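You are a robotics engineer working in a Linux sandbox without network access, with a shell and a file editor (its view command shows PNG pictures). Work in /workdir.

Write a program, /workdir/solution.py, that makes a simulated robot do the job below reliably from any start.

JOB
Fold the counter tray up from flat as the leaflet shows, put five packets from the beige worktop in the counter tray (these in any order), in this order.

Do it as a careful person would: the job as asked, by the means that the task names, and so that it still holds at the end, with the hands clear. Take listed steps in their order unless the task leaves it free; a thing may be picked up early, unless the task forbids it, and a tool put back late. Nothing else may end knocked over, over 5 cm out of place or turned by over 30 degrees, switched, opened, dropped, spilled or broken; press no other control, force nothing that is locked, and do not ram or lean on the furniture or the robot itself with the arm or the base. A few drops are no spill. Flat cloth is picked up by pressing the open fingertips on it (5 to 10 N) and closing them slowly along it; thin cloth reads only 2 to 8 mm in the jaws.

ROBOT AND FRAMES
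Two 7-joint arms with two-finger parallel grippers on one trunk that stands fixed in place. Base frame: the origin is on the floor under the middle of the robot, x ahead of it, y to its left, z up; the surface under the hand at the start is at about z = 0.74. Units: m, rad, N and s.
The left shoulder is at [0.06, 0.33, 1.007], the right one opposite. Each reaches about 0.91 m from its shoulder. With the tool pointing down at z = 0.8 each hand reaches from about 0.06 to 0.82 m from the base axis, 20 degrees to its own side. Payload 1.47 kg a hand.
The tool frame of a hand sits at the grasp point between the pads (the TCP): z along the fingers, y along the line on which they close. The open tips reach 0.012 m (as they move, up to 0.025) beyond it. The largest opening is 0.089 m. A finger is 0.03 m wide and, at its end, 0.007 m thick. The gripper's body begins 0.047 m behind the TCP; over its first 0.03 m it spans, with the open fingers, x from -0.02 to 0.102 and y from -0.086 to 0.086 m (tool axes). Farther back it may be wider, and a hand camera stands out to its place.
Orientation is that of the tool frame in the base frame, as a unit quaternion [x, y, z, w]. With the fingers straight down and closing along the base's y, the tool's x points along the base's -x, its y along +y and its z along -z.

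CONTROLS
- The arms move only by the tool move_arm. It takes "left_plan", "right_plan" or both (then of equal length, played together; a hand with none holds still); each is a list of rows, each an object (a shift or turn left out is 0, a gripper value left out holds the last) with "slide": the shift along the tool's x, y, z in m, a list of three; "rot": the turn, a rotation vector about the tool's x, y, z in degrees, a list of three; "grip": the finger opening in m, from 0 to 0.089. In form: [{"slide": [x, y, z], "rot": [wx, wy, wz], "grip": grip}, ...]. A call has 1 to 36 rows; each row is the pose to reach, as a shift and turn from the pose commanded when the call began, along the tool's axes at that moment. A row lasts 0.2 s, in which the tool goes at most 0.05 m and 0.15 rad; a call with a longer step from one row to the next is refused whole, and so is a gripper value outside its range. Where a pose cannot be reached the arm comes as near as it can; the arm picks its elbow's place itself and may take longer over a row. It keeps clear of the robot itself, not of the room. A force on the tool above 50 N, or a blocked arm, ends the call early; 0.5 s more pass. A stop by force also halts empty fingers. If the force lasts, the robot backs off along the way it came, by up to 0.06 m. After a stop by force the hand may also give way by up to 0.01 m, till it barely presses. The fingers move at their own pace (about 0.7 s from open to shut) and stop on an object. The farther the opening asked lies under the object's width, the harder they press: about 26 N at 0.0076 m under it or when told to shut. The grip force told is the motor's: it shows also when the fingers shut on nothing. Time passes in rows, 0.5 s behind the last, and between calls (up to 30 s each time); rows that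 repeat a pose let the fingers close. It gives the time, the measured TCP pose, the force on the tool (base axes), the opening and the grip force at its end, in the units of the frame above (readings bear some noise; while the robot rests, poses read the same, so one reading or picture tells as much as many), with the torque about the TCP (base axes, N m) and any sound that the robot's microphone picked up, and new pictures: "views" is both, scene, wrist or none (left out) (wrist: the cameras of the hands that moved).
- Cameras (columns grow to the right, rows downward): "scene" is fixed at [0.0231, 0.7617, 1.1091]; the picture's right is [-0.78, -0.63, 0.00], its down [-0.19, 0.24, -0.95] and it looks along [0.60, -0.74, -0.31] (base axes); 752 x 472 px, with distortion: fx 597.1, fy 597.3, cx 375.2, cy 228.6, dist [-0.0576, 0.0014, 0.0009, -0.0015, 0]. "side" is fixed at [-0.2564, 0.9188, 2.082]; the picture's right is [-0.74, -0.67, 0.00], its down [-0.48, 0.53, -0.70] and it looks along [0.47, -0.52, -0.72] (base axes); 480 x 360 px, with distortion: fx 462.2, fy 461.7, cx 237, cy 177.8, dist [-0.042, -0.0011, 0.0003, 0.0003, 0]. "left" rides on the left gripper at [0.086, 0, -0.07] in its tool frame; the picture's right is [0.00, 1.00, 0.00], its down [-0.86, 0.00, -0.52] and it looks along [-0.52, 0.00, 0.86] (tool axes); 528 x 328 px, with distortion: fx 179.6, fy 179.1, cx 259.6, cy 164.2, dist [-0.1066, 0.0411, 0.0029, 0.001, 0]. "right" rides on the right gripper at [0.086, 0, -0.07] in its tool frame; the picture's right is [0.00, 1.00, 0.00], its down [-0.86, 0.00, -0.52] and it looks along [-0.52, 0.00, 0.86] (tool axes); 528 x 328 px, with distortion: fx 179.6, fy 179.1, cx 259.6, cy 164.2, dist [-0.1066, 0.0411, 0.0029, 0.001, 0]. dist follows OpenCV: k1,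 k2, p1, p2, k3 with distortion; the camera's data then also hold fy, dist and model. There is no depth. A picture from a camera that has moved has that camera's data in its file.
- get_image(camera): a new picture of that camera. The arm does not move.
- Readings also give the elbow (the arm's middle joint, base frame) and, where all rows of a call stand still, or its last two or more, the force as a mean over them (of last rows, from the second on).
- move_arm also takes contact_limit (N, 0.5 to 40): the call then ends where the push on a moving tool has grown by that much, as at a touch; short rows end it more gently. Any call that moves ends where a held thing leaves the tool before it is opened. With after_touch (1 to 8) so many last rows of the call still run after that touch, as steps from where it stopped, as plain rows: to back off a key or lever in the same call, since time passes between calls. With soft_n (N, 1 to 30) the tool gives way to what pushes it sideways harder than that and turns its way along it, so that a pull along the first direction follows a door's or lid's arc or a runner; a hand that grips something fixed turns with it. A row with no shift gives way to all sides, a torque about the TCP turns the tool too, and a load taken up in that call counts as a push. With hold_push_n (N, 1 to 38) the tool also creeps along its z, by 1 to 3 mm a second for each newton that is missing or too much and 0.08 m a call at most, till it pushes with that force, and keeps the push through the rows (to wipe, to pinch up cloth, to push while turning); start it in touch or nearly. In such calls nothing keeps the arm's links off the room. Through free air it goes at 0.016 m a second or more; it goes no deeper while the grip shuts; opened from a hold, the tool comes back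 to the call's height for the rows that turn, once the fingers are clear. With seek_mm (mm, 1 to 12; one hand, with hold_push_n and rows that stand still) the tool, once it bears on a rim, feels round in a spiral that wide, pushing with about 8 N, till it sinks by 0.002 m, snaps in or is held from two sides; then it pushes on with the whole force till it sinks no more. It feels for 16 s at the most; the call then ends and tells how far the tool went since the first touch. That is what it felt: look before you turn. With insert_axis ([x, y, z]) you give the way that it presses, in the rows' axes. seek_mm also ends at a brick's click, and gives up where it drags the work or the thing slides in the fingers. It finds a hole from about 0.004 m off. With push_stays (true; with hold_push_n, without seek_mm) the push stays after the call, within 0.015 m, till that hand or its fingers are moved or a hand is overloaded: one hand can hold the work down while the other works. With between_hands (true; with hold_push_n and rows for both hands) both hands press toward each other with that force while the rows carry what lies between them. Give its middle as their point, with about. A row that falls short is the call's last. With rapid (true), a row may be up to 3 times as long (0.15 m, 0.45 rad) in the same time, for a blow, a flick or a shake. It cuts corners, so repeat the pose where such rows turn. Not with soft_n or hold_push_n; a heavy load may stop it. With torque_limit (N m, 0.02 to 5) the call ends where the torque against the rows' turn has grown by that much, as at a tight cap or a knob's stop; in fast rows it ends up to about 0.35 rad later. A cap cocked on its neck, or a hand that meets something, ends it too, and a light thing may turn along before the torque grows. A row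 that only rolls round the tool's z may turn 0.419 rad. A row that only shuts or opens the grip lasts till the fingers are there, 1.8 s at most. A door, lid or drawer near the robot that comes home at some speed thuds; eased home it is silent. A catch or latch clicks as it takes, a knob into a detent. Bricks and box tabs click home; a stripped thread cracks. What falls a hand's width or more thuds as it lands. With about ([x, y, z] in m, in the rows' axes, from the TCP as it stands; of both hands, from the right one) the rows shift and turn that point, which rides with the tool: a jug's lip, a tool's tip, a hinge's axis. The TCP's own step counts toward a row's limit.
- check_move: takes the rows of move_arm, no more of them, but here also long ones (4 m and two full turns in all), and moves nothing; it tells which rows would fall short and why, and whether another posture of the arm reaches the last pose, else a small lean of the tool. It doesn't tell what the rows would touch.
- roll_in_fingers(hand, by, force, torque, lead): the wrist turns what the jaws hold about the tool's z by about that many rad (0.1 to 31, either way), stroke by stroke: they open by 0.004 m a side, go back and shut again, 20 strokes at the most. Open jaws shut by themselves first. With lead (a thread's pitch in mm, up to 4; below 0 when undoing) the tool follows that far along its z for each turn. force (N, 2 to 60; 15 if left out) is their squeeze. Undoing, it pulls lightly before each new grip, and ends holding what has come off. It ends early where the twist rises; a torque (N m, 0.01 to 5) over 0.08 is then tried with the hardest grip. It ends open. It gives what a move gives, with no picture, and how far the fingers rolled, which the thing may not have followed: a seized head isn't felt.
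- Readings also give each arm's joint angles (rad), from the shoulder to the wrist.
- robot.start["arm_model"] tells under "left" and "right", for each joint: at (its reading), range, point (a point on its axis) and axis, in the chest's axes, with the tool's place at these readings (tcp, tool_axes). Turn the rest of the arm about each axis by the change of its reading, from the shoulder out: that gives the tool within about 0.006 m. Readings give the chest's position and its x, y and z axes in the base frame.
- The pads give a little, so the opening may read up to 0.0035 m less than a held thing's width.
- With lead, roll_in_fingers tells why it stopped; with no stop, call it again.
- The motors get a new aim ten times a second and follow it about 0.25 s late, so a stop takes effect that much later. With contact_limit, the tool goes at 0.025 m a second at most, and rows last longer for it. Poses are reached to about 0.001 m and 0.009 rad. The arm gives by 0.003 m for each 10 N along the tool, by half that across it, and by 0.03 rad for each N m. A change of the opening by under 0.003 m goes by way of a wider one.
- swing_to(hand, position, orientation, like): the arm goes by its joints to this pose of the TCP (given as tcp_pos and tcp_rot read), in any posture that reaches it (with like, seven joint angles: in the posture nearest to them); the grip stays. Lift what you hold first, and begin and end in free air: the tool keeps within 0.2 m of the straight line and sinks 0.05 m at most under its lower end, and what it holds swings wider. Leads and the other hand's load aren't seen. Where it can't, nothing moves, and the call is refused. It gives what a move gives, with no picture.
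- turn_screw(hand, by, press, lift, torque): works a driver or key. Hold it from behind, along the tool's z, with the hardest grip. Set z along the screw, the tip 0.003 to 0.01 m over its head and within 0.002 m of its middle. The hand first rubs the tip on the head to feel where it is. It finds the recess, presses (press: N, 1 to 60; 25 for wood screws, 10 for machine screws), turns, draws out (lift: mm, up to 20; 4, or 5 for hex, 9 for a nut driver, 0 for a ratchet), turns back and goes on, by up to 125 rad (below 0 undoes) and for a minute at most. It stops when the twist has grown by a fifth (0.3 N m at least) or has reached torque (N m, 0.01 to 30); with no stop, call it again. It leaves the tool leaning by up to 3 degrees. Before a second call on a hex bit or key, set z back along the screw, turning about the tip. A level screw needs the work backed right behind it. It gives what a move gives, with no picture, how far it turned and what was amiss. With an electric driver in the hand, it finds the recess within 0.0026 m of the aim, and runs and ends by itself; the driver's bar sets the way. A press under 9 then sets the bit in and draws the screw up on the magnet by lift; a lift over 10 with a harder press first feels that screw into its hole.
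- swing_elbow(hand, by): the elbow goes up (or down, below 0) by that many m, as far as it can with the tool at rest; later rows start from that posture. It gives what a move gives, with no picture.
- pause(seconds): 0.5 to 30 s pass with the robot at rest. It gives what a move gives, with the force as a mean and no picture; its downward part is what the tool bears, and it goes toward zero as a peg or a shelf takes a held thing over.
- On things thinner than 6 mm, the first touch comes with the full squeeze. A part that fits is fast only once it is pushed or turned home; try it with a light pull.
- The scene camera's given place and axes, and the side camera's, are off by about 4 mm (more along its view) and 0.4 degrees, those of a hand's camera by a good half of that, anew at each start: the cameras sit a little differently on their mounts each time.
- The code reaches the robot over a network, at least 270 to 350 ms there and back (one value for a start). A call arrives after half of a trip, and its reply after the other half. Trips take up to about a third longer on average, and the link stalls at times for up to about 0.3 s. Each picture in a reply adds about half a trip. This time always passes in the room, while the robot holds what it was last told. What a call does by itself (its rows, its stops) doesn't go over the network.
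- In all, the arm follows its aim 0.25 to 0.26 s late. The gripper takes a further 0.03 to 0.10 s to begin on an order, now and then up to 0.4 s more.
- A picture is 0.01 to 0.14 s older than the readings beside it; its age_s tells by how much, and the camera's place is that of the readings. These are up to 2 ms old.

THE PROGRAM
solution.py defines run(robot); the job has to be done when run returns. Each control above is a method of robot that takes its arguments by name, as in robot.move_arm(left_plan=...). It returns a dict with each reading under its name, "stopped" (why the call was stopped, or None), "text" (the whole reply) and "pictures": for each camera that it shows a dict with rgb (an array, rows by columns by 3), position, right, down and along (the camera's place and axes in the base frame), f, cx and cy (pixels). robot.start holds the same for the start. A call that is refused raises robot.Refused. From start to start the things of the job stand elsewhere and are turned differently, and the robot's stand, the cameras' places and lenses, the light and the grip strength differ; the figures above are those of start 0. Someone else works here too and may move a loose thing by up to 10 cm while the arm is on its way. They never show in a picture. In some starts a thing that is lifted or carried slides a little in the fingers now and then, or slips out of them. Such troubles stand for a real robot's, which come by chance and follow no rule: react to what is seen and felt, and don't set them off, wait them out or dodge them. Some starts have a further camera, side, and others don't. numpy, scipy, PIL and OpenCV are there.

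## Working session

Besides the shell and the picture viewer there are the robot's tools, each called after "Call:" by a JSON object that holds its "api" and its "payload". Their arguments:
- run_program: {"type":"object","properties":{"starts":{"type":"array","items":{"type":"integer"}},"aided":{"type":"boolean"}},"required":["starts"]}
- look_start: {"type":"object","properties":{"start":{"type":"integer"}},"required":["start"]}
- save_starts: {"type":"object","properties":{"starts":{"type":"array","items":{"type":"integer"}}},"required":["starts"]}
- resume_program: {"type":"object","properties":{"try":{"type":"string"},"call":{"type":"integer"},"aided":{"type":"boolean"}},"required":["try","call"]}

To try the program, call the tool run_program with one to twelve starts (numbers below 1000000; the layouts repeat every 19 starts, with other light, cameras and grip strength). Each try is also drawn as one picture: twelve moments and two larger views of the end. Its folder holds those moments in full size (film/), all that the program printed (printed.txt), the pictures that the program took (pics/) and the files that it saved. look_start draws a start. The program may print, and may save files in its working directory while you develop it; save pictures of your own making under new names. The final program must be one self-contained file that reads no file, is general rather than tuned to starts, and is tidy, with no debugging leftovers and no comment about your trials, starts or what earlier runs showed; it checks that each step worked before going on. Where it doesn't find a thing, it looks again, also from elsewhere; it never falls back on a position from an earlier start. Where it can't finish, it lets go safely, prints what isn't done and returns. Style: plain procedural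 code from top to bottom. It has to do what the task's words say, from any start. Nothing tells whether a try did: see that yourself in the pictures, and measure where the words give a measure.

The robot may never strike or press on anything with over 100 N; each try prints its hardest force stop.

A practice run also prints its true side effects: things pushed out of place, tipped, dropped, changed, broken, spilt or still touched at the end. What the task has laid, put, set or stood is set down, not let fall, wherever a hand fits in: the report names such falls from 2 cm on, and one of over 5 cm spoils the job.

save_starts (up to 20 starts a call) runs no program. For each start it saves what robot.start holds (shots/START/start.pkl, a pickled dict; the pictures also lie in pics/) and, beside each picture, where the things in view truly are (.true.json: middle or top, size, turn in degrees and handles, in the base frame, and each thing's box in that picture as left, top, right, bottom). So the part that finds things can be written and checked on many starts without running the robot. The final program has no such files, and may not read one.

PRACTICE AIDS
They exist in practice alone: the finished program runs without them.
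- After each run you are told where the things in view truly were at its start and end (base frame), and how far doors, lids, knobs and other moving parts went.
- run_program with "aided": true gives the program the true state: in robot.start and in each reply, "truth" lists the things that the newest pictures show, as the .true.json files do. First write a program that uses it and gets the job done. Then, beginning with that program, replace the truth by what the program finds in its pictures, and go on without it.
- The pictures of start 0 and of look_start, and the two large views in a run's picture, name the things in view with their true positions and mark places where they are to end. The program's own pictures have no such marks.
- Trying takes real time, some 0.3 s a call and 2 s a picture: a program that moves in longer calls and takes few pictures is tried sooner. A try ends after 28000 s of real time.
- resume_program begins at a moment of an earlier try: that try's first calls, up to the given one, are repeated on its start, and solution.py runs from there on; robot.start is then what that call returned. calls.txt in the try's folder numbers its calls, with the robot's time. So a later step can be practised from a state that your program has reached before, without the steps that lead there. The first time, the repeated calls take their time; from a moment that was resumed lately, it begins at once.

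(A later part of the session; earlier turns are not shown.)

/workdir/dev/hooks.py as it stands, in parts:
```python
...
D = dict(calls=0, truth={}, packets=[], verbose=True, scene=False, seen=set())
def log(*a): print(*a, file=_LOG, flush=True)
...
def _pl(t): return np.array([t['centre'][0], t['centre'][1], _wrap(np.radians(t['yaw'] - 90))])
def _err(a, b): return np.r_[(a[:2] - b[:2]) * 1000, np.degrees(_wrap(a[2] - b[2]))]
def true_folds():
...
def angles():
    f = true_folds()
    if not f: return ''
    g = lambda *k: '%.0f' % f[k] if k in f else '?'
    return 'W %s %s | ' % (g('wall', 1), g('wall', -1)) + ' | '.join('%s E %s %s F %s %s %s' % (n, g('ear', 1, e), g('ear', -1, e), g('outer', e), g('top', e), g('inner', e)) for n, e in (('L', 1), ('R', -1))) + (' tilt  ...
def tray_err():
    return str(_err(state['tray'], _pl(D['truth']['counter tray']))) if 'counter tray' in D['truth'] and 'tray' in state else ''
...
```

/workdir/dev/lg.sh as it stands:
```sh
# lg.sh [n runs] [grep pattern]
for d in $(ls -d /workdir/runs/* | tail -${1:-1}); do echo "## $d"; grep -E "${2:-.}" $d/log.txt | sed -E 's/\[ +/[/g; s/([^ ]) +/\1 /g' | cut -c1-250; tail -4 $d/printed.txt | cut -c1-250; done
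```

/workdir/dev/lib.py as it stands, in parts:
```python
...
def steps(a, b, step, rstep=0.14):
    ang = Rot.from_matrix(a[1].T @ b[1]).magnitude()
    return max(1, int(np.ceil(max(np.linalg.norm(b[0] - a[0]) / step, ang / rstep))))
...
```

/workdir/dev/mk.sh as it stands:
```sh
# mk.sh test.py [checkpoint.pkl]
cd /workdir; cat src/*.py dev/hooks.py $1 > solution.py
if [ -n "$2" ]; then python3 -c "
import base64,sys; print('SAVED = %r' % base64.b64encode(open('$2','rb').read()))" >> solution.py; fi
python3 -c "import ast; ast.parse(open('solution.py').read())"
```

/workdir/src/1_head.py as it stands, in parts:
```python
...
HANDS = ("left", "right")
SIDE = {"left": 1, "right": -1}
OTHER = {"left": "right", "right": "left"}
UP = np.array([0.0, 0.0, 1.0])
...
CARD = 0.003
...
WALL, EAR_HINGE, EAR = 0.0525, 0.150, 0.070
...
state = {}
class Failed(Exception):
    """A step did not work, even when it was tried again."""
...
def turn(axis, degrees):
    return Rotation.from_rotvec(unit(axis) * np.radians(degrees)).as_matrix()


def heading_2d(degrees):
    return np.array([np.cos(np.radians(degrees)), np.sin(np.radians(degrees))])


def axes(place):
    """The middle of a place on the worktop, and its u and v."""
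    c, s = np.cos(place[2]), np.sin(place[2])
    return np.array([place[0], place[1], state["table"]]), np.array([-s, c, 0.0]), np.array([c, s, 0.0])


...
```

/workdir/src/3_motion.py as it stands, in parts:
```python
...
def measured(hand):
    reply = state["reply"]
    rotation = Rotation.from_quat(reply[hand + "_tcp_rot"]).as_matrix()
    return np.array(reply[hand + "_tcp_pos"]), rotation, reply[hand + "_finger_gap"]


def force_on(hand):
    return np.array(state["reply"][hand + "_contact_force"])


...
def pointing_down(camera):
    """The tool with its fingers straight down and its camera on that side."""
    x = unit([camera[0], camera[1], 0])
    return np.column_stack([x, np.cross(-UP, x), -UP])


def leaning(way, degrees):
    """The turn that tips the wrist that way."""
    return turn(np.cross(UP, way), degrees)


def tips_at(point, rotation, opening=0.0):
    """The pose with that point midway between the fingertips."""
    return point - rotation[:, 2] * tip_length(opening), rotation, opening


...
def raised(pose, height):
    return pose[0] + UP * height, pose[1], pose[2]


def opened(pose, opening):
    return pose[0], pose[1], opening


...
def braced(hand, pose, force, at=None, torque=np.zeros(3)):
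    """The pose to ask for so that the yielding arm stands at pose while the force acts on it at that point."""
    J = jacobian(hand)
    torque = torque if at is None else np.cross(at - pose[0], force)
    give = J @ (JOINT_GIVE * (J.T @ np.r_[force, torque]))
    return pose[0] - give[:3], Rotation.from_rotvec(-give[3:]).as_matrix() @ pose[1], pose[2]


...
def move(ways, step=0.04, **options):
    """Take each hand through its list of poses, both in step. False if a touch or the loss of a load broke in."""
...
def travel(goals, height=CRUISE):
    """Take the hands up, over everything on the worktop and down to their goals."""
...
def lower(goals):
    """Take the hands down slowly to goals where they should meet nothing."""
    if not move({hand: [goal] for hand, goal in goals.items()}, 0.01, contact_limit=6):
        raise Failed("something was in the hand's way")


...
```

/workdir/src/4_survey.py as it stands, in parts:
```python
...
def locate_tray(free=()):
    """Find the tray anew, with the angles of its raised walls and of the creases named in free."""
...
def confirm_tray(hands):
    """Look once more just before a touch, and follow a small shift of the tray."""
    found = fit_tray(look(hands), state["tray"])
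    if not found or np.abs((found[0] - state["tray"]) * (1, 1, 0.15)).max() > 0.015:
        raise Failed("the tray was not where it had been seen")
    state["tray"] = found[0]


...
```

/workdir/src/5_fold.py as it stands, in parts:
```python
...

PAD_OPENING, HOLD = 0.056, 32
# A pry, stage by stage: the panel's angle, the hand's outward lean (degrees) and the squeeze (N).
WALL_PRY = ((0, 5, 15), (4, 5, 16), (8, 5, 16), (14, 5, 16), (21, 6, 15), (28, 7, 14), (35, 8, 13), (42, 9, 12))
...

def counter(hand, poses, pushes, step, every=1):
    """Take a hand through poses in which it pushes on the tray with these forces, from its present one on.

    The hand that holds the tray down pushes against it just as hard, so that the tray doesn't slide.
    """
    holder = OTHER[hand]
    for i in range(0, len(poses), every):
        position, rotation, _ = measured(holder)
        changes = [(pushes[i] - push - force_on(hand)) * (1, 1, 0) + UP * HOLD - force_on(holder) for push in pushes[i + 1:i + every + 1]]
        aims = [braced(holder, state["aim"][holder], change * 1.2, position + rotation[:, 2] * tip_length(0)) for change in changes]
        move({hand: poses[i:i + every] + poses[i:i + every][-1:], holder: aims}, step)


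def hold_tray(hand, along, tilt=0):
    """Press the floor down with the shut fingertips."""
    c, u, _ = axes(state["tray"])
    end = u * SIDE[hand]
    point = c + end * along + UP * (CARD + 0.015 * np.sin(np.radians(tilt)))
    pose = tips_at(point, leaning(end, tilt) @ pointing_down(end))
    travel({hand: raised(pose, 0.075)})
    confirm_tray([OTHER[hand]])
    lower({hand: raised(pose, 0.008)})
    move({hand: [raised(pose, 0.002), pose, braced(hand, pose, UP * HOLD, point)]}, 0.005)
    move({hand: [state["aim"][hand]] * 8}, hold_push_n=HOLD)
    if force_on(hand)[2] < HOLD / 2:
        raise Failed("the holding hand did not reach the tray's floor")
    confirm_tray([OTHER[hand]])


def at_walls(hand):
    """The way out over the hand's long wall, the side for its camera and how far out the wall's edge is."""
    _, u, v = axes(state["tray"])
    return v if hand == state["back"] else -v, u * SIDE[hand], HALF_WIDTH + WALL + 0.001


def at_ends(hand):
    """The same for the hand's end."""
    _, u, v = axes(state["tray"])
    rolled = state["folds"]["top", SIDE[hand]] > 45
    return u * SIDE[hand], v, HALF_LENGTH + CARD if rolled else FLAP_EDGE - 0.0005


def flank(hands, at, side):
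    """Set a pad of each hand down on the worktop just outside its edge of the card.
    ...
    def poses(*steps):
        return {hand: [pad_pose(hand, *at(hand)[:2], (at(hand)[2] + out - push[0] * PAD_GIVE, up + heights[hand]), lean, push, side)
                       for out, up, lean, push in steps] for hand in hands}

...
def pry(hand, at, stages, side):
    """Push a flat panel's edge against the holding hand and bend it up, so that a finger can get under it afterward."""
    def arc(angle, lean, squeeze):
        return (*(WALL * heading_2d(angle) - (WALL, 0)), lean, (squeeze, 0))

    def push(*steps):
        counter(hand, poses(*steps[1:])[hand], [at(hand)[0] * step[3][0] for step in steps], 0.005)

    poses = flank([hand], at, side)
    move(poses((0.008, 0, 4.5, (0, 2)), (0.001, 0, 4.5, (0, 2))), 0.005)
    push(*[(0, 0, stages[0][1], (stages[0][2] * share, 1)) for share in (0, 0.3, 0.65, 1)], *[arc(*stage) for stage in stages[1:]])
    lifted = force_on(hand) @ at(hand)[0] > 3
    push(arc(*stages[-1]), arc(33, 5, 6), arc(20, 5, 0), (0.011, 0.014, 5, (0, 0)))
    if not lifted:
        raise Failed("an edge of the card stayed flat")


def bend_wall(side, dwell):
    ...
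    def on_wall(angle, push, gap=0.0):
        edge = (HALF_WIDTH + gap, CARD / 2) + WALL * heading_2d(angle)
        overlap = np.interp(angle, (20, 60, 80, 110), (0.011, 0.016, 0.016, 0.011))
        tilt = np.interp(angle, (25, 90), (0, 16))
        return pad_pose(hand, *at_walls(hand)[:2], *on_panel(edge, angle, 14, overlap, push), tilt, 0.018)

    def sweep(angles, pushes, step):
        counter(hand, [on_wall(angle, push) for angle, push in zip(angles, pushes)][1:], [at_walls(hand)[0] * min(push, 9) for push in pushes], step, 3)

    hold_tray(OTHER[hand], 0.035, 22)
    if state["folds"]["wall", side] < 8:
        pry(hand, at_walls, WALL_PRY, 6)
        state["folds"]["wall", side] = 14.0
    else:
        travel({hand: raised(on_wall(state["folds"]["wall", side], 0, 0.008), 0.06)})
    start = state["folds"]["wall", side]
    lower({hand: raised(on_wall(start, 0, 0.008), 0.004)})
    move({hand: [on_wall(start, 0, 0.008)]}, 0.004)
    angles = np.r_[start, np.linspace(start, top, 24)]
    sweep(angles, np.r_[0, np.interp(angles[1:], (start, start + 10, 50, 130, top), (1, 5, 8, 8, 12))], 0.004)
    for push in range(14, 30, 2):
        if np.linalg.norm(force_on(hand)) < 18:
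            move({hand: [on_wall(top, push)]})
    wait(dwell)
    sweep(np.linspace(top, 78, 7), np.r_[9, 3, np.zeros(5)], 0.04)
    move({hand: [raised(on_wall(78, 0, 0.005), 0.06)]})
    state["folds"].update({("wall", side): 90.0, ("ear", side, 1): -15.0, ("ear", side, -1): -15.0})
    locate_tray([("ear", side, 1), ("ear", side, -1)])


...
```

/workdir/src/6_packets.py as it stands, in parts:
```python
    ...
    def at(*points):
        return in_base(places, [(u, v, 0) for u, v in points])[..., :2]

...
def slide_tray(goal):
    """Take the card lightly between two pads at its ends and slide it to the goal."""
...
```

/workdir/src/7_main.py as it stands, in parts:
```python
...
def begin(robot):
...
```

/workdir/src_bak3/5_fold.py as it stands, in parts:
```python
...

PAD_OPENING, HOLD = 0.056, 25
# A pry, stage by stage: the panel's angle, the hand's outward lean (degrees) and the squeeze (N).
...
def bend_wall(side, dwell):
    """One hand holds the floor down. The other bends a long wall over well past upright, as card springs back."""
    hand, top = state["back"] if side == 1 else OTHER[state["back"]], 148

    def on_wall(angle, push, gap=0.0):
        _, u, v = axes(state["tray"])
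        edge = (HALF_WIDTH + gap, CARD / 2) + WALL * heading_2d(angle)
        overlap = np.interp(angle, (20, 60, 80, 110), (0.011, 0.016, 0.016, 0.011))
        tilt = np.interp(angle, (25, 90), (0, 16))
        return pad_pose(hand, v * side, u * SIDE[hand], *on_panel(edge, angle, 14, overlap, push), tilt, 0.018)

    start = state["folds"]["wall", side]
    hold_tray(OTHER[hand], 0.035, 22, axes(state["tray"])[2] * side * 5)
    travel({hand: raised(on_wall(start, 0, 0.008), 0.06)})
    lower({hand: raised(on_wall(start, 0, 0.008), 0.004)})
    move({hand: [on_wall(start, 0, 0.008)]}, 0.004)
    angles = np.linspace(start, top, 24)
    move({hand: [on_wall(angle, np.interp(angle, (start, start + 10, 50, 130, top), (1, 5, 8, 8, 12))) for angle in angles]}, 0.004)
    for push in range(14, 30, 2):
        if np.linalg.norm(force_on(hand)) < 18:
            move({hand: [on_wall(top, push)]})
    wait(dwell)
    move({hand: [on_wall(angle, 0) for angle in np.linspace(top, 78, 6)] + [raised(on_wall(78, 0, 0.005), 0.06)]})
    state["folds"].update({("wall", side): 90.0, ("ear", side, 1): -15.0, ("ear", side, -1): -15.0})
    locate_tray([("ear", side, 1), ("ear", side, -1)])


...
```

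```bash
cd /workdir; python3 - <<'EOF'
import re
s = open('src/5_fold.py').read()
a = s.index('def counter('); b = s.index('def at_walls(')
s = s[:a] + '''def hold_tray(hand, along, tilt=0):
    """Press the floor down with the shut fingertips."""
    c, u, _ = axes(state["tray"])
    end = u * SIDE[hand]
    point = c + end * along + UP * (CARD + 0.015 * np.sin(np.radians(tilt)))
    pose = tips_at(point, leaning(end, tilt) @ pointing_down(end))
    travel({hand: raised(pose, 0.075)})
    confirm_tray([OTHER[hand]])
    lower({hand: raised(pose, 0.008)})
    move({hand: [raised(pose, 0.002), pose, braced(hand, pose, UP * HOLD * 0.6, point)]}, 0.005)
    for _ in range(4):
        if abs(HOLD - force_on(hand)[2]) > 3:
            move({hand: [braced(hand, state["aim"][hand], UP * (HOLD - force_on(hand)[2]), point)]})
    if force_on(hand)[2] < HOLD / 2:
        raise Failed("the holding hand did not reach the tray's floor")
    state["hold"] = state["aim"][hand], point
    confirm_tray([OTHER[hand]])


def push_on(hand, poses, pushes, step):
    """Take a hand through poses in which the card pushes on it with these forces.

    The hand that holds the tray down bears most of them, so that the tray doesn't slide.
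    """
    pose, point = state["hold"]
    move({hand: poses, OTHER[hand]: [braced(OTHER[hand], pose, -0.6 * push, point) for push in pushes]}, step)


''' + s[b:]
s = s.replace('PAD_OPENING, HOLD = 0.056, 32', 'PAD_OPENING, HOLD = 0.056, 25')
s = s.replace('counter(hand, poses(*steps[1:])[hand], [at(hand)[0] * step[3][0] for step in steps], 0.005)', 'push_on(hand, poses(*steps)[hand], [at(hand)[0] * step[3][0] for step in steps], 0.005)')
s = s.replace("push(*[(0, 0, stages[0][1], (stages[0][2] * share, 1)) for share in (0, 0.3, 0.65, 1)]", "push(*[(0, 0, stages[0][1], (stages[0][2] * share, 1)) for share in (0.3, 0.65, 1)]")
s = s.replace("push(arc(*stages[-1]), arc(33, 5, 6)", "push(arc(33, 5, 6)")
s = s.replace('counter(hand, [on_wall(angle, push) for angle, push in zip(angles, pushes)][1:], [at_walls(hand)[0] * min(push, 9) for push in pushes], step, 3)',
  'push_on(hand, [on_wall(angle, push) for angle, push in zip(angles, pushes)], [at_walls(hand)[0] * min(push, 9) for push in pushes], step)')
s = s.replace('hold_tray(OTHER[hand], 0.035, 22)', 'hold_tray(OTHER[hand], 0.022, 26)')
s = s.replace('tilt = np.interp(angle, (25, 90), (0, 16))', 'tilt = np.interp(angle, (25, 90), (4, 16))').replace('tilt, 0.018)', 'tilt, 0.012)')
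s = s.replace('''    angles = np.r_[start, np.linspace(start, top, 24)]
    sweep(angles, np.r_[0, np.interp(angles[1:], (start, start + 10, 50, 130, top), (1, 5, 8, 8, 12))], 0.004)''', '''    angles = np.linspace(start, top, 24)
    sweep(angles, np.interp(angles, (start, start + 10, 50, 130, top), (1, 5, 8, 8, 12)), 0.005)''')
s = s.replace('sweep(np.linspace(top, 78, 7), np.r_[9, 3, np.zeros(5)], 0.04)', 'sweep(np.linspace(top, 78, 7)[1:], np.r_[3, np.zeros(5)], 0.04)')
open('src/5_fold.py', 'w').write(s)
EOF
cat > dev/t.py <<'EOF'
D['stop_after'] = 4
_push_on = push_on
def push_on(*a):
    try: _push_on(*a)
    finally:
        state['robot'].get_image(camera='scene'); log('     >>', tray_err(), angles())
EOF
sh dev/mk.sh dev/t.py
```

```text
(no output)
```

Call:
{"api": "run_program", "payload": {"starts": [3,4], "aided": true}}

```text
start 3: the program ran to its end; ended at 277 s after 160 calls; force stops 3, the hardest at 50 N; side effects: none; picture: runs/073_start3/film.png
truly, at the start (base frame, m): counter tray middle [0.597, 0.04, 0.741], turned -113.0 degrees; packet middle [0.455, 0.416, 0.76], turned -97.0 degrees; counter tray inside top [0.6, 0.039, 0.743], turned -113.0 degrees; packet middle [0.553, 0.356, 0.76], turned -106.0 degrees; packet middle [0.565, -0.295, 0.76], turned -85.0 degrees; packet middle [0.472, -0.268, 0.76], turned -111.0 degrees; packet middle [0.695, 0.38, 0.76], turned -88.0 degrees; counter tray left front ear middle [0.574, 0.25, 0.741], turned to 0.0 degrees (shut 90.0, open 0.0); counter tray left inner wall middle [0.689, 0.261, 0.741], turned to 0.0 degrees (shut 90.0, open 0.0); counter tray left wall top middle [0.677, 0.234, 0.741], turned to 0.0 degrees (shut 90.0, open 0.0); counter tray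 left outer wall middle [0.666, 0.206, 0.741], turned to 0.0 degrees (shut 90.0, open 0.0); counter tray right front ear middle [0.432, -0.091, 0.741], turned to 0.0 degrees (shut 90.0, open 0.0); counter tray front wall middle [0.501, 0.08, 0.741], turned to 0.0 degrees (shut 90.0, open 0.0); counter tray right outer wall middle [0.527, -0.126, 0.741], turned to 0.0 degrees (shut 90.0, open 0.0); counter tray right wall top middle [0.516, -0.153, 0.741], turned to 0.0 degrees (shut 90.0, open 0.0); counter tray right inner wall middle [0.505, -0.181, 0.741], turned to 0.0 degrees (shut 90.0, open 0.0)
truly, at the end (base frame, m): counter tray middle [0.519, 0.032, 0.741], turned -115.0 degrees; packet middle [0.566, -0.323, 0.76], turned -86.0 degrees; counter tray inside top [0.523, 0.03, 0.743], turned -115.0 degrees; packet middle [0.443, -0.341, 0.76], turned -111.0 degrees; packet middle [0.555, 0.369, 0.76], turned -106.0 degrees; packet middle [0.455, 0.416, 0.76], turned -97.0 degrees; packet middle [0.695, 0.38, 0.76], turned -88.0 degrees; counter tray back wall middle [0.613, -0.012, 0.742], turned to 0.8 degrees (shut 90.0, open 0.0); counter tray front wall middle [0.426, 0.076, 0.742], turned to 0.2 degrees (shut 90.0, open 0.0); counter tray left outer wall middle [0.597, 0.194, 0.742], turned to 0.7 degrees (shut 90.0, open 0.0); counter tray left wall top middle [0.61, 0.221, 0.742], turned to -0.0 degrees (shut 90.0, open 0.0); counter tray left back ear middle [0.691, 0.155, 0.742], turned to 0.3 degrees (shut 90.0, open 0.0); counter tray right back ear middle [0.532, -0.178, 0.742], turned to 0.1 degrees (shut 90.0, open 0.0); counter tray left front ear middle [0.507, 0.242, 0.742], turned to 0.3 degrees (shut 90.0, open 0.0); counter tray left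 inner wall middle [0.622, 0.248, 0.742], turned to -0.0 degrees (shut 90.0, open 0.0); counter tray right outer wall middle [0.442, -0.131, 0.742], turned to 0.0 degrees (shut 90.0, open 0.0)
truly, parts that move: counter tray left front ear turns from 90 (shut) to 0 (open) degrees: 0 at the start, 0 to 0.3 on the way, 0.3 at the end; counter tray left inner wall turns from 90 (shut) to 0 (open) degrees: 0 at the start, 0 to 0 on the way, -0 at the end; counter tray left wall top turns from 90 (shut) to 0 (open) degrees: 0 at the start, 0 to 0 on the way, -0 at the end; counter tray left outer wall turns from 90 (shut) to 0 (open) degrees: 0 at the start, 0 to 0.8 on the way, 0.7 at the end; counter tray right front ear turns from 90 (shut) to 0 (open) degrees: 0 at the start, 0 to 0.1 on the way, 0.1 at the end; counter tray front wall turns from 90 (shut) to 0 (open) degrees: 0 at the start, 0 to 0.2 on the way, 0.2 at the end; counter tray right outer wall turns from 90 (shut) to 0 (open) degrees: 0 at the start, 0 to 0.1 on the way, 0 at the end; counter tray right wall top turns from 90 (shut) to 0 (open) degrees: 0 at the start, 0 to 0.1 on the way, 0 at the end
Stopped: stopped in row 8 (left hand): the force on the tool passed its limit at 50 N (the readings are from after the stop); the commanded pose is now the measured one. Not done: fold the far wall up; fold the near wall up; bring the ends within reach; fold the left ears in; fold the right ears in; roll the left end over and lock it; roll the right end over and lock it; put five packets in the tray.

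start 4: the program ran to its end; ended at 281 s after 163 calls; force stops 3, the hardest at 50 N; side effects: none; picture: runs/073_start4/film.png
truly, at the start (base frame, m): counter tray middle [0.581, -0.022, 0.741], turned 68.0 degrees; packet middle [0.441, 0.365, 0.76], turned -97.0 degrees; counter tray inside top [0.577, -0.02, 0.743], turned 68.0 degrees; packet middle [0.719, -0.268, 0.76], turned -93.0 degrees; packet middle [0.7, 0.298, 0.76], turned -86.0 degrees; packet middle [0.51, -0.358, 0.76], turned -98.0 degrees; packet middle [0.509, 0.263, 0.76], turned -64.0 degrees; counter tray left back ear middle [0.417, -0.154, 0.741], turned to 0.0 degrees (shut 90.0, open 0.0); counter tray right back ear middle [0.555, 0.187, 0.741], turned to 0.0 degrees (shut 90.0, open 0.0); counter tray left outer wall middle [0.513, -0.189, 0.741], turned to 0.0 degrees (shut 90.0, open 0.0); counter tray left wall top middle [0.502, -0.216, 0.741], turned to 0.0 degrees (shut 90.0, open 0.0); counter tray left inner wall middle [0.491, -0.244, 0.741], turned to 0.0 degrees (shut 90.0, open 0.0); counter tray back wall middle [0.485, 0.017, 0.741], turned to 0.0 degrees (shut 90.0, open 0.0); counter tray left front ear middle [0.606, -0.231, 0.741], turned to 0.0 degrees (shut 90.0, open 0.0); counter tray right wall top middle [0.659, 0.173, 0.741], turned to 0.0 degrees (shut 90.0, open 0.0); counter tray right inner wall middle [0.67, 0.2, 0.741], turned to 0.0 degrees (shut 90.0, open 0.0)
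truly, at the end (base frame, m): counter tray middle [0.535, -0.012, 0.741], turned 69.0 degrees; packet middle [0.525, 0.308, 0.76], turned -63.0 degrees; counter tray inside top [0.531, -0.011, 0.743], turned 69.0 degrees; packet middle [0.719, -0.268, 0.76], turned -93.0 degrees; packet middle [0.654, 0.354, 0.76], turned -84.0 degrees; packet middle [0.51, -0.358, 0.76], turned -98.0 degrees; packet middle [0.441, 0.365, 0.76], turned -97.0 degrees; counter tray front wall middle [0.631, -0.049, 0.742], turned to 0.3 degrees (shut 90.0, open 0.0); counter tray back wall middle [0.438, 0.024, 0.742], turned to 0.1 degrees (shut 90.0, open 0.0); counter tray right outer wall middle [0.599, 0.156, 0.742], turned to 0.3 degrees (shut 90.0, open 0.0); counter tray right wall top middle [0.61, 0.184, 0.742], turned to 0.0 degrees (shut 90.0, open 0.0); counter tray right front ear middle [0.696, 0.124, 0.742], turned to 0.0 degrees (shut 90.0, open 0.0); counter tray left front ear middle [0.564, -0.221, 0.742], turned to 0.2 degrees (shut 90.0, open 0.0); counter tray right back ear middle [0.505, 0.196, 0.742], turned to 0.1 degrees (shut 90.0, open 0.0); counter tray right inner wall middle [0.62, 0.211, 0.742], turned to 0.0 degrees (shut 90.0, open 0.0); counter tray left outer wall middle [0.47, -0.18, 0.742], turned to 0.1 degrees (shut 90.0, open 0.0)
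truly, parts that move: counter tray left back ear turns from 90 (shut) to 0 (open) degrees: 0 at the start, 0 to 0.1 on the way, 0.1 at the end; counter tray right back ear turns from 90 (shut) to 0 (open) degrees: 0 at the start, 0 to 0.1 on the way, 0.1 at the end; counter tray left outer wall turns from 90 (shut) to 0 (open) degrees: 0 at the start, 0 to 0.1 on the way, 0.1 at the end; counter tray left wall top turns from 90 (shut) to 0 (open) degrees: 0 at the start, 0 to 0 on the way, 0 at the end; counter tray left inner wall turns from 90 (shut) to 0 (open) degrees: 0 at the start, 0 to 0 on the way, -0 at the end; counter tray back wall turns from 90 (shut) to 0 (open) degrees: 0 at the start, 0 to 0.1 on the way, 0.1 at the end; counter tray left front ear turns from 90 (shut) to 0 (open) degrees: 0 at the start, 0 to 0.2 on the way, 0.2 at the end; counter tray right wall top turns from 90 (shut) to 0 (open) degrees: 0 at the start, 0 to 0 on the way, 0 at the end
Stopped: stopped in row 8 (left hand): the force on the tool passed its limit at 50 N (the readings are from after the stop); the commanded pose is now the measured one. Not done: fold the far wall up; fold the near wall up; bring the ends within reach; fold the left ears in; fold the right ears in; roll the left end over and lock it; roll the right end over and lock it; put five packets in the tray.
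```

```bash
cd /workdir; sh dev/lg.sh 2 'hold_tray|push_on|>>|STOP|FAIL|now|felt|pry' | cut -c1-190 | head -80
```

```text
## /workdir/runs/073_start3
      STOP 19 stopped in row 16 (right hand): the force on the tool changed by as much as was asked; the commanded pose now lies on the row's li
      STOP 29 stopped in row 16 (right hand): the force on the tool changed by as much as was asked; the commanded pose now lies on the row's li
  felt {'r': np.float64(-0.8), 'l': np.float64(-1.1)}
   58 hold_tray:9 l e[-3.3 3.3 6.2] f[-1 3 8] g0.0/22 
   59 hold_tray:12 l e[-3.7 6.1 13.5] f[-2 4 20] g0.0/22 
   60 hold_tray:12 l e[-4.3 7.5 15.9] f[-3 5 23] g0.0/22 
  felt {'r': np.float64(-0.9)}
   69 pry:9 l e f[-2 5 25] g0.0/22 | r e[0. 3.7 4. ] f[0 3 4] g57.4/2 
      STOP 70 stopped in row 8 (left hand): the force on the tool passed its limit at 50 N (the readings are from after the stop); the commanded
   70 push_on:6 l e[-4.4 3.5 14.3] f[0 0 2] g0.0/23 | r e[-3.5 17.3 -29.9] f[0 0 1] g56.4/0 
     >> [4.3 -2.2 0.7] W 1 0 | L E 0 0 F 0 0 -0 | R E 0 0 F 0 0 0
FAILED 71 stopped in row 8 (left hand): the force on the tool passed its limit at 50 N (the readings are from after the stop); the commanded pose is now the measured one [('fold_wall', 823),
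   now W 1 0 | L E 0 0 F 0 0 -0 | R E 0 0 F 0 0 0
   96 hold_tray:9 l e[-1.1 5. 8.5] f[-2 3 11] g0.0/22 
   97 hold_tray:12 l e[-2.3 9.6 16.4] f[-4 7 21] g0.0/22 
   98 hold_tray:12 l e[-2.6 10.9 18.7] f[-4 5 25] g0.0/22 
  felt {'r': np.float64(-0.9)}
   107 pry:9 l e f[-5 5 28] g0.0/22 | r e[0.4 3.8 4.2] f[-1 3 6] g57.2/2 
      STOP 108 stopped in row 12 (left hand): the force on the tool passed its limit at 50 N (the readings are from after the stop); the commande
   108 push_on:6 l e[-1.1 6.3 16.7] f[1 -1 4] g0.0/23 | r e[-4.5 16.7 -23.1] f[-1 1 0] g56.5/0 
     >> [5. -3.9 1.7] W 0 0 | L E 0 0 F 1 -0 -0 | R E 0 0 F 0 0 0
FAILED 109 stopped in row 12 (left hand): the force on the tool passed its limit at 50 N (the readings are from after the stop); the commanded pose is now the measured one [('fold_wall', 823
   now W 0 0 | L E 0 0 F 1 -0 -0 | R E 0 0 F 0 0 0
      STOP 136 stopped in row 16 (left hand): the force on the tool changed by as much as was asked; the commanded pose now lies on the row's lin
   146 hold_tray:9 l e[-0. 7. 8.5] f[-2 4 11] g0.1/22 
   147 hold_tray:12 l e[-1.1 11.7 16.6] f[-4 7 23] g0.1/22 
  felt {'r': np.float64(1.9)}
   155 pry:9 l e f[-3 6 23] g0.1/22 | r e[0.1 3.8 1.2] f[-1 2 3] g56.7/2 
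      STOP 156 stopped in row 8 (left hand): the force on the tool passed its limit at 50 N (the readings are from after the stop); the commanded
   156 push_on:6 l e[-0.3 7.2 14.5] f[1 -1 0] g0.1/22 | r e[-1. 16.8 -33.1] f[1 -1 1] g56.4/0 
     >> [5.2 -2.5 0.7] W 1 0 | L E 0 0 F 1 -0 -0 | R E 0 0 F 0 0 0
FAILED 157 stopped in row 8 (left hand): the force on the tool passed its limit at 50 N (the readings are from after the stop); the commanded pose is now the measured one [('fold_wall', 823)
   now W 1 0 | L E 0 0 F 1 -0 -0 | R E 0 0 F 0 0 0
Stopped: stopped in row 8 (left hand): the force on the tool passed its limit at 50 N (the readings are from after the stop); the commanded pose is now the measured one. Not done: fold the f
## /workdir/runs/073_start4
      STOP 19 stopped in row 16 (left hand): the force on the tool changed by as much as was asked; the commanded pose now lies on the row's lin
FAILED 28 the fingers closed on no packet [('make_room', 1099), ('g', 1304), ('park', 1042), ('pick', 1001)] W ? 0 | L E 0 0 F 0 0 0 | R E 0 0 F 0 0 0
   now W ? 0 | L E 0 0 F 0 0 0 | R E 0 0 F 0 0 0
  felt {'r': np.float64(-1.0), 'l': np.float64(-2.4)}
   73 hold_tray:9 l e[-1.1 4.5 8.8] f[-2 3 13] g0.0/22 
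   74 hold_tray:12 l e[-2.7 8.8 16.2] f[-3 3 24] g0.0/22 
  felt {'r': np.float64(-0.8)}
   83 pry:9 l e f[-4 5 22] g0.0/22 | r e[0.4 2.1 4.1] f[0 2 4] g56.3/2 
      STOP 84 stopped in row 8 (left hand): the force on the tool passed its limit at 50 N (the readings are from after the stop); the commanded
   84 push_on:6 l e[-1.3 4.9 14.5] f[-1 -1 2] g0.0/23 | r e[-1.8 16.3 -29.8] f[0 -1 0] g55.7/0 
     >> [5.2 -3.3 1.3] W 0 0 | L E 0 0 F 0 0 0 | R E 0 0 F 0 0 -0
FAILED 85 stopped in row 8 (left hand): the force on the tool passed its limit at 50 N (the readings are from after the stop); the commanded pose is now the measured one [('fold_wall', 823),
   now W 0 0 | L E 0 0 F 0 0 0 | R E 0 0 F 0 0 -0
   112 hold_tray:9 l e[-1.2 4.1 10. ] f[-2 2 13] g0.0/22 
   113 hold_tray:12 l e[-2.6 8.6 18.1] f[-2 5 24] g0.0/22 
  felt {'r': np.float64(1.9)}
   120 pry:9 l e f[-3 4 24] g0.0/22 | r e[-0.4 1.4 1.5] f[-1 2 4] g56.3/1 
      STOP 121 stopped in row 6 (left hand): the force on the tool passed its limit at 50 N (the readings are from after the stop); the commanded
   121 push_on:6 l e[-3.1 4.7 15.9] f[1 0 2] g0.0/22 | r e[-2.6 18.8 -32.5] f[0 1 1] g56.1/0 
     >> [2.3 -0.5 0.4] W -0 0 | L E 0 0 F 0 0 0 | R E 0 0 F 0 0 -0
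FAILED 122 stopped in row 6 (left hand): the force on the tool passed its limit at 50 N (the readings are from after the stop); the commanded pose is now the measured one [('fold_wall', 823)
   now W -0 0 | L E 0 0 F 0 0 0 | R E 0 0 F 0 0 -0
   147 hold_tray:9 l e[-0.7 6. 10.1] f[-1 3 12] g0.0/22 
   148 hold_tray:12 l e[-1.7 10.8 19.2] f[-2 6 20] g0.0/22 
   149 hold_tray:12 l e[-2.1 12.8 22.4] f[-4 6 24] g0.0/22 
  felt {'r': np.float64(-1.1)}
   158 pry:9 l e f[-2 6 25] g0.0/23 | r e[0.2 4.7 4.4] f[0 3 5] g56.3/2 
      STOP 159 stopped in row 8 (left hand): the force on the tool passed its limit at 50 N (the readings are from after the stop); the commanded
   159 push_on:6 l e[-2.7 8.1 20.2] f[1 0 1] g0.0/23 | r e[-2.6 17.9 -29.4] f[-1 1 2] g55.6/0 
     >> [3.8 -1.8 1.1] W 0 0 | L E 0 0 F 0 0 0 | R E 0 0 F 0 0 -0
FAILED 160 stopped in row 8 (left hand): the force on the tool passed its limit at 50 N (the readings are from after the stop); the commanded pose is now the measured one [('fold_wall', 823)
   now W 0 0 | L E 0 0 F 0 0 0 | R E 0 0 F 0 0 -0
Stopped: stopped in row 8 (left hand): the force on the tool passed its limit at 50 N (the readings are from after the stop); the commanded pose is now the measured one. Not done: fold the f
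```

```bash
cd /workdir; ls runs/073_start3/cp_*; cat > dev/t.py <<'EOF'
def truth_now():
    state['robot'].get_image(camera='scene')
    state['tray'] = _pl(D['truth']['counter tray']); state['folds'].update(true_folds())
def confirm_tray(hands): pass
def trial(force, along, tilt, roll, yaw, voff, side=1):
    hand = state['back'] if side == 1 else OTHER[state['back']]; holder = OTHER[hand]
    truth_now(); c, u, v = axes(state['tray']); before = state['tray'].copy()
    end = u * SIDE[holder]
    R = leaning(-v * side, roll) @ leaning(end, tilt) @ pointing_down(turn(UP, yaw) @ end)
    point = c + end * along + v * side * voff + UP * (CARD + 0.015 * abs(R[2, 0]) + 0.007 * abs(R[2, 1]))
    pose = tips_at(point, R); res = 'approach'
    try:
        travel({holder: raised(pose, 0.02)}, 0.06)
        move({holder: [raised(pose, 0.002), pose, braced(holder, pose, UP * force * 0.6, point)]}, 0.005)
        for _ in range(4):
            if abs(force - force_on(holder)[2]) > 2:
                move({holder: [braced(holder, state["aim"][holder], UP * (force - force_on(holder)[2]), point)]})
        state['hold'] = state['aim'][holder], point
        poses = flank([hand], at_walls, 6); res = 'pry'
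        def arc(angle, lean, squeeze): return (*(WALL * heading_2d(angle) - (WALL, 0)), lean, (squeeze, 0))
        def push(*steps): push_on(hand, poses(*steps)[hand], [at_walls(hand)[0] * step[3][0] for step in steps], 0.005)
        move(poses((0.008, 0, 4.5, (0, 2)), (0.001, 0, 4.5, (0, 2))), 0.005)
        push(*[(0, 0, 5, (15 * share, 1)) for share in (0.3, 0.65, 1)], *[arc(*stage) for stage in WALL_PRY[1:4]])
        f1, f2 = force_on(holder), force_on(hand); truth_now(); a = state['folds']['wall', side]; d = _err(state['tray'], before); tl = D['truth']['counter tray']['tilt']
        state['tray'] = before; res = 'back'
        push(arc(8, 5, 8), arc(4, 5, 0), (0.011, 0.004, 5, (0, 0)))
        res = 'ok wall %.0f tilt %s moved %s hold %s push %s' % (a, tl, d, np.round(np.array([u, v, UP]) @ f1), np.round(np.array([u, v, UP]) @ f2))
    except Failed as e:
        res = 'STOP in ' + res + ' ' + str(e)[:32]
    log('RES', (force, along, tilt, roll, yaw, voff, side), res)
    for _ in range(3):
        try: move({h: [opened(measured(h), state['aim'][h][2])] * 2 + [raised(opened(measured(h), state['aim'][h][2]), 0.06)] for h in HANDS}); break
        except Failed: log('   stop on release')
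def run(robot):
    begin(robot); D['verbose'] = False
    for side in (1, -1):
        trial(25, .06, 0, 0, 0, 0, side)
        trial(25, .025, 26, 0, 25, 0, side)
        trial(25, .025, 26, 8, 0, 0, side)
        trial(15, .025, 26, 0, 0, 0.04, side)
        trial(25, .025, 26, 0, 0, 0.04, side)
        trial(25, .06, 0, 0, 0, 0.04, side)
        trial(25, .06, 0, 15, 0, 0.0, side)
        trial(35, .025, 26, 0, 0, 0, side)
EOF
sh dev/mk.sh dev/t.py $(ls runs/073_start3/cp_* | sort -t_ -k3 -n | tail -1)
```

```text
runs/073_start3/cp_12.pkl
runs/073_start3/cp_54.pkl
```

Call:
{"api": "resume_program", "payload": {"try": "073_start3", "call": 54, "aided": true}}

```text
start 3: the program ran to its end; ended at 501 s after 245 calls; force stops 1, the hardest at 50 N; side effects: none; picture: runs/074_start3/film.png
truly, at the start (base frame, m): counter tray middle [0.597, 0.04, 0.741], turned -113.0 degrees; packet middle [0.455, 0.416, 0.76], turned -97.0 degrees; counter tray inside top [0.6, 0.039, 0.743], turned -113.0 degrees; packet middle [0.553, 0.356, 0.76], turned -106.0 degrees; packet middle [0.565, -0.295, 0.76], turned -85.0 degrees; packet middle [0.472, -0.268, 0.76], turned -111.0 degrees; packet middle [0.695, 0.38, 0.76], turned -88.0 degrees; counter tray left front ear middle [0.574, 0.25, 0.741], turned to 0.0 degrees (shut 90.0, open 0.0); counter tray left inner wall middle [0.689, 0.261, 0.741], turned to 0.0 degrees (shut 90.0, open 0.0); counter tray left wall top middle [0.677, 0.234, 0.741], turned to 0.0 degrees (shut 90.0, open 0.0); counter tray left outer wall middle [0.666, 0.206, 0.741], turned to 0.0 degrees (shut 90.0, open 0.0); counter tray right front ear middle [0.432, -0.091, 0.741], turned to 0.0 degrees (shut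 90.0, open 0.0); counter tray front wall middle [0.501, 0.08, 0.741], turned to 0.0 degrees (shut 90.0, open 0.0); counter tray right outer wall middle [0.527, -0.126, 0.741], turned to 0.0 degrees (shut 90.0, open 0.0); counter tray right wall top middle [0.516, -0.153, 0.741], turned to 0.0 degrees (shut 90.0, open 0.0); counter tray right inner wall middle [0.505, -0.181, 0.741], turned to 0.0 degrees (shut 90.0, open 0.0)
truly, at the end (base frame, m): counter tray middle [0.485, 0.04, 0.741], turned -121.0 degrees; packet middle [0.566, -0.323, 0.76], turned -86.0 degrees; counter tray inside top [0.488, 0.038, 0.743], turned -121.0 degrees; packet middle [0.443, -0.341, 0.76], turned -111.0 degrees; packet middle [0.455, 0.416, 0.76], turned -97.0 degrees; packet middle [0.695, 0.38, 0.76], turned -88.0 degrees; packet middle [0.553, 0.356, 0.76], turned -106.0 degrees; counter tray front wall middle [0.397, 0.094, 0.742], turned to 0.0 degrees (shut 90.0, open 0.0); counter tray back wall middle [0.573, -0.013, 0.742], turned to 0.9 degrees (shut 90.0, open 0.0); counter tray right outer wall middle [0.391, -0.113, 0.742], turned to 0.6 degrees (shut 90.0, open 0.0); counter tray right wall top middle [0.376, -0.139, 0.742], turned to -0.0 degrees (shut 90.0, open 0.0); counter tray right front ear middle [0.302, -0.064, 0.742], turned to 0.1 degrees (shut 90.0, open 0.0); counter tray left front ear middle [0.494, 0.251, 0.742], turned to 0.1 degrees (shut 90.0, open 0.0); counter tray right back ear middle [0.476, -0.17, 0.742], turned to 0.3 degrees (shut 90.0, open 0.0); counter tray right inner wall middle [0.36, -0.164, 0.742], turned to 0.0 degrees (shut 90.0, open 0.0); counter tray left outer wall middle [0.578, 0.194, 0.742], turned to 0.1 degrees (shut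 90.0, open 0.0)
truly, parts that move: counter tray left front ear turns from 90 (shut) to 0 (open) degrees: 0 at the start, 0 to 0.2 on the way, 0.1 at the end; counter tray left inner wall turns from 90 (shut) to 0 (open) degrees: 0 at the start, 0 to 0 on the way, -0 at the end; counter tray left wall top turns from 90 (shut) to 0 (open) degrees: 0 at the start, 0 to 0 on the way, -0 at the end; counter tray left outer wall turns from 90 (shut) to 0 (open) degrees: 0 at the start, 0 to 0.6 on the way, 0.1 at the end; counter tray right front ear turns from 90 (shut) to 0 (open) degrees: 0 at the start, 0 to 0.1 on the way, 0.1 at the end; counter tray front wall turns from 90 (shut) to 0 (open) degrees: 0 at the start, 0 to 12.2 on the way, 0 at the end; counter tray right outer wall turns from 90 (shut) to 0 (open) degrees: 0 at the start, 0 to 0.6 on the way, 0.6 at the end; counter tray right wall top turns from 90 (shut) to 0 (open) degrees: 0 at the start, 0 to 0.1 on the way, -0 at the end
```

```bash
cd /workdir; sh dev/lg.sh 1 'RES|release'
```

```text
## /workdir/runs/074_start3
RES (25, 0.06, 0, 0, 0, 0, 1) ok wall 5 tilt 0 moved [-5. 3. 0.] hold [0. -3. 26.] push [-1. 10. -2.]
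RES (25, 0.025, 26, 0, 25, 0, 1) ok wall 6 tilt 0 moved [-4. 4. -1.] hold [-1. -6. 24.] push [2. 10. -2.]
RES (25, 0.025, 26, 8, 0, 0, 1) STOP in pry stopped in row 8 (left hand): th
RES (15, 0.025, 26, 0, 0, 0.04, 1) ok wall 6 tilt 0 moved [-4. 5. -1.] hold [1. -8. 17.] push [0. 10. -2.]
RES (25, 0.025, 26, 0, 0, 0.04, 1) ok wall 8 tilt 0 moved [-2. 3. -1.] hold [-1. -6. 25.] push [1. 11. -3.]
RES (25, 0.06, 0, 0, 0, 0.04, 1) ok wall 6 tilt 0 moved [-5. 4. -1.] hold [1. -4. 25.] push [-1. 10. -3.]
RES (25, 0.06, 0, 15, 0, 0.0, 1) ok wall 7 tilt 0 moved [-6. 4. -1.] hold [2. -5. 23.] push [-0. 9. -2.]
RES (35, 0.025, 26, 0, 0, 0, 1) ok wall 7 tilt 0 moved [-4. 5. -1.] hold [-2. -3. 37.] push [2. 10. -3.]
RES (25, 0.06, 0, 0, 0, 0, -1) ok wall 0 tilt 0 moved [-1. 0. 0.] hold [3. 9. 27.] push [-1. -1. -1.]
RES (25, 0.025, 26, 0, 25, 0, -1) ok wall 0 tilt 0 moved [-2. -3. 0.] hold [1. 10. 27.] push [-1. 1. -0.]
RES (25, 0.025, 26, 8, 0, 0, -1) ok wall 11 tilt 0 moved [-1. 0. 0.] hold [3. 12. 27.] push [-0. -14. -4.]
RES (15, 0.025, 26, 0, 0, 0.04, -1) ok wall 0 tilt 0 moved [-1. -1. -1.] hold [0. 4. 16.] push [-0. 1. -0.]
RES (25, 0.025, 26, 0, 0, 0.04, -1) ok wall 12 tilt 0 moved [0. 0. 0.] hold [3. 11. 28.] push [1. -13. -3.]
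RES (25, 0.06, 0, 0, 0, 0.04, -1) ok wall 0 tilt 0 moved [-1. -3. -1.] hold [1. 10. 27.] push [2. -1. -2.]
RES (25, 0.06, 0, 15, 0, 0.0, -1) ok wall 11 tilt 0 moved [1. -2. -1.] hold [4. 9. 25.] push [1. -11. -3.]
RES (35, 0.025, 26, 0, 0, 0, -1) ok wall 0 tilt 0 moved [-6. 1. 1.] hold [2. 8. 39.] push [-1. -1. -0.]
```

```bash
cd /workdir; python3 - <<'EOF'
s = open('dev/t.py').read()
s = s[:s.index('def run(robot)')] + '''def locate_tray(free=()): truth_now()
def run(robot):
    begin(robot); D['verbose'] = False; truth_now(); home = state['tray'].copy()
    def restore(goal):
        truth_now()
        if np.abs(_err(state['tray'], goal) * (1, 1, 3)).max() > 3:
            for k in state['folds']: state['folds'][k] = 0.0
            try: slide_tray(goal)
            except Failed as e: log('RES slide failed', e)
        log('RES at', np.round(state['tray'] * (1000, 1000, 57.3)))
    for rep in range(3):
        for a in ((25, .022, 26, 0, 0, 0), (25, .06, 0, 0, 0, 0), (25, .022, 26, 0, 25, 0), (25, .022, 26, 0, 0, 0.04), (35, .022, 26, 0, 0, 0), (25, .022, 12, 0, 0, 0.0)):
            restore(home); trial(*a)
    for rep in range(3):
        restore(home + (0, 0, 0.25)); trial(25, .022, 26, 0, 0, 0)
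'''
s = s.replace("(25, .022, 12, 0, 0, 0.0)", "(25, .045, 12, 0, 0, 0.0)")
open('dev/t.py', 'w').write(s)
EOF
sh dev/mk.sh dev/t.py runs/073_start3/cp_54.pkl
```

```text
(no output)
```

Call:
{"api": "resume_program", "payload": {"try": "073_start3", "call": 54, "aided": true}}

```text
start 3: the program ran to its end; ended at 1006 s after 539 calls; force stops 7, the hardest at 50 N; side effects: none; picture: runs/075_start3/film.png
truly, at the start (base frame, m): counter tray middle [0.597, 0.04, 0.741], turned -113.0 degrees; packet middle [0.455, 0.416, 0.76], turned -97.0 degrees; counter tray inside top [0.6, 0.039, 0.743], turned -113.0 degrees; packet middle [0.553, 0.356, 0.76], turned -106.0 degrees; packet middle [0.565, -0.295, 0.76], turned -85.0 degrees; packet middle [0.472, -0.268, 0.76], turned -111.0 degrees; packet middle [0.695, 0.38, 0.76], turned -88.0 degrees; counter tray left front ear middle [0.574, 0.25, 0.741], turned to 0.0 degrees (shut 90.0, open 0.0); counter tray left inner wall middle [0.689, 0.261, 0.741], turned to 0.0 degrees (shut 90.0, open 0.0); counter tray left wall top middle [0.677, 0.234, 0.741], turned to 0.0 degrees (shut 90.0, open 0.0); counter tray left outer wall middle [0.666, 0.206, 0.741], turned to 0.0 degrees (shut 90.0, open 0.0); counter tray right front ear middle [0.432, -0.091, 0.741], turned to 0.0 degrees (shut 90.0, open 0.0); counter tray front wall middle [0.501, 0.08, 0.741], turned to 0.0 degrees (shut 90.0, open 0.0); counter tray right outer wall middle [0.527, -0.126, 0.741], turned to 0.0 degrees (shut 90.0, open 0.0); counter tray right wall top middle [0.516, -0.153, 0.741], turned to 0.0 degrees (shut 90.0, open 0.0); counter tray right inner wall middle [0.505, -0.181, 0.741], turned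 to 0.0 degrees (shut 90.0, open 0.0)
truly, at the end (base frame, m): counter tray middle [0.528, 0.021, 0.741], turned -98.0 degrees; packet middle [0.566, -0.323, 0.76], turned -86.0 degrees; counter tray inside top [0.532, 0.02, 0.743], turned -98.0 degrees; packet middle [0.443, -0.341, 0.76], turned -111.0 degrees; packet middle [0.455, 0.416, 0.76], turned -97.0 degrees; packet middle [0.695, 0.38, 0.76], turned -88.0 degrees; packet middle [0.553, 0.356, 0.76], turned -106.0 degrees; counter tray back wall middle [0.63, 0.006, 0.742], turned to 1.3 degrees (shut 90.0, open 0.0); counter tray front wall middle [0.426, 0.036, 0.742], turned to 0.3 degrees (shut 90.0, open 0.0); counter tray left outer wall middle [0.554, 0.199, 0.742], turned to 0.9 degrees (shut 90.0, open 0.0); counter tray left wall top middle [0.559, 0.228, 0.742], turned to -0.1 degrees (shut 90.0, open 0.0); counter tray right back ear middle [0.602, -0.176, 0.742], turned to 0.1 degrees (shut 90.0, open 0.0); counter tray left back ear middle [0.656, 0.188, 0.742], turned to 0.5 degrees (shut 90.0, open 0.0); counter tray left front ear middle [0.454, 0.218, 0.742], turned to 0.4 degrees (shut 90.0, open 0.0); counter tray left inner wall middle [0.563, 0.257, 0.743], turned to -0.0 degrees (shut 90.0, open 0.0); counter tray right outer wall middle [0.502, -0.157, 0.742], turned to 0.1 degrees (shut 90.0, open 0.0)
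truly, parts that move: counter tray left front ear turns from 90 (shut) to 0 (open) degrees: 0 at the start, 0 to 0.4 on the way, 0.4 at the end; counter tray left inner wall turns from 90 (shut) to 0 (open) degrees: 0 at the start, 0 to 0 on the way, -0 at the end; counter tray left wall top turns from 90 (shut) to 0 (open) degrees: 0 at the start, -0.1 to 0 on the way, -0.1 at the end; counter tray left outer wall turns from 90 (shut) to 0 (open) degrees: 0 at the start, 0 to 1 on the way, 0.9 at the end; counter tray right front ear turns from 90 (shut) to 0 (open) degrees: 0 at the start, 0 to 0.3 on the way, 0.2 at the end; counter tray front wall turns from 90 (shut) to 0 (open) degrees: 0 at the start, 0 to 0.3 on the way, 0.3 at the end; counter tray right outer wall turns from 90 (shut) to 0 (open) degrees: 0 at the start, 0 to 0.3 on the way, 0.1 at the end; counter tray right wall top turns from 90 (shut) to 0 (open) degrees: 0 at the start, 0 to 0.1 on the way, 0.1 at the end
```

```bash
cd /workdir; sh dev/lg.sh 1 'RES|release' | sed 's/RES //' | paste - - | cut -c1-170
```

```text
## /workdir/runs/075_start3	at [533. 19. -22.]
(25, 0.022, 26, 0, 0, 0, 1) ok wall 6 tilt 0 moved [-4. 4. 0.] hold [-2. -6. 26.] push [0. 10. -2.]	at [533. 19. -22.]
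(25, 0.06, 0, 0, 0, 0, 1) ok wall 6 tilt 0 moved [-4. 2. -2.] hold [1. -6. 25.] push [-1. 10. -2.]	at [533. 17. -22.]
(25, 0.022, 26, 0, 25, 0, 1) ok wall 6 tilt 0 moved [-4. 5. 0.] hold [-1. -7. 26.] push [0. 10. -3.]	at [532. 18. -22.]
(25, 0.022, 26, 0, 0, 0.04, 1) STOP in pry stopped in row 9 (left hand): th	at [532. 18. -22.]
(35, 0.022, 26, 0, 0, 0, 1) ok wall 7 tilt 0 moved [-3. 4. 0.] hold [-4. -5. 36.] push [3. 12. -3.]	at [532. 18. -22.]
(25, 0.045, 12, 0, 0, 0.0, 1) STOP in pry stopped in row 9 (left hand): th	at [533. 20. -22.]
(25, 0.022, 26, 0, 0, 0, 1) ok wall 6 tilt 0 moved [-5. 4. -1.] hold [-1. -7. 24.] push [-1. 9. -2.]	at [533. 20. -22.]
(25, 0.06, 0, 0, 0, 0, 1) ok wall 6 tilt 0 moved [-5. 3. -1.] hold [0. -7. 24.] push [-1. 10. -2.]	at [533. 20. -22.]
(25, 0.022, 26, 0, 25, 0, 1) ok wall 6 tilt 0 moved [-5. 4. 0.] hold [-0. -8. 25.] push [1. 11. -2.]	at [533. 19. -23.]
(25, 0.022, 26, 0, 0, 0.04, 1) ok wall 8 tilt 0 moved [-4. 4. 0.] hold [0. -9. 28.] push [0. 13. -2.]	at [533. 19. -22.]
(35, 0.022, 26, 0, 0, 0, 1) STOP in approach stopped in row 1 (left hand): th	at [532. 21. -22.]
(25, 0.045, 12, 0, 0, 0.0, 1) STOP in pry stopped in row 9 (left hand): th	at [534. 19. -22.]
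(25, 0.022, 26, 0, 0, 0, 1) ok wall 5 tilt 0 moved [-4. 4. -1.] hold [1. -7. 25.] push [-1. 11. -2.]	at [533. 21. -22.]
(25, 0.06, 0, 0, 0, 0, 1) STOP in approach stopped in row 3 (left hand): th	at [532. 22. -21.]
(25, 0.022, 26, 0, 25, 0, 1) ok wall 6 tilt 0 moved [-4. 3. -1.] hold [-2. -6. 28.] push [1. 11. -2.]	at [533. 19. -22.]
(25, 0.022, 26, 0, 0, 0.04, 1) ok wall 7 tilt 0 moved [-3. 4. 0.] hold [0. -6. 24.] push [-0. 12. -3.]	at [532. 20. -22.]
(35, 0.022, 26, 0, 0, 0, 1) STOP in pry stopped in row 8 (left hand): th	at [533. 20. -22.]
(25, 0.045, 12, 0, 0, 0.0, 1) ok wall 5 tilt 0 moved [-5. 3. -1.] hold [0. -7. 25.] push [-2. 9. -2.]	at [533. 17. -8.]
(25, 0.022, 26, 0, 0, 0, 1) ok wall 7 tilt 0 moved [-3. 4. 0.] hold [0. -7. 25.] push [1. 12. -3.]	at [531. 21. -8.]
(25, 0.022, 26, 0, 0, 0, 1) STOP in pry stopped in row 6 (left hand): th	at [533. 18. -8.]
(25, 0.022, 26, 0, 0, 0, 1) ok wall 5 tilt 0 moved [-5. 3. 0.] hold [-1. -6. 27.] push [-1. 11. -2.]	
```

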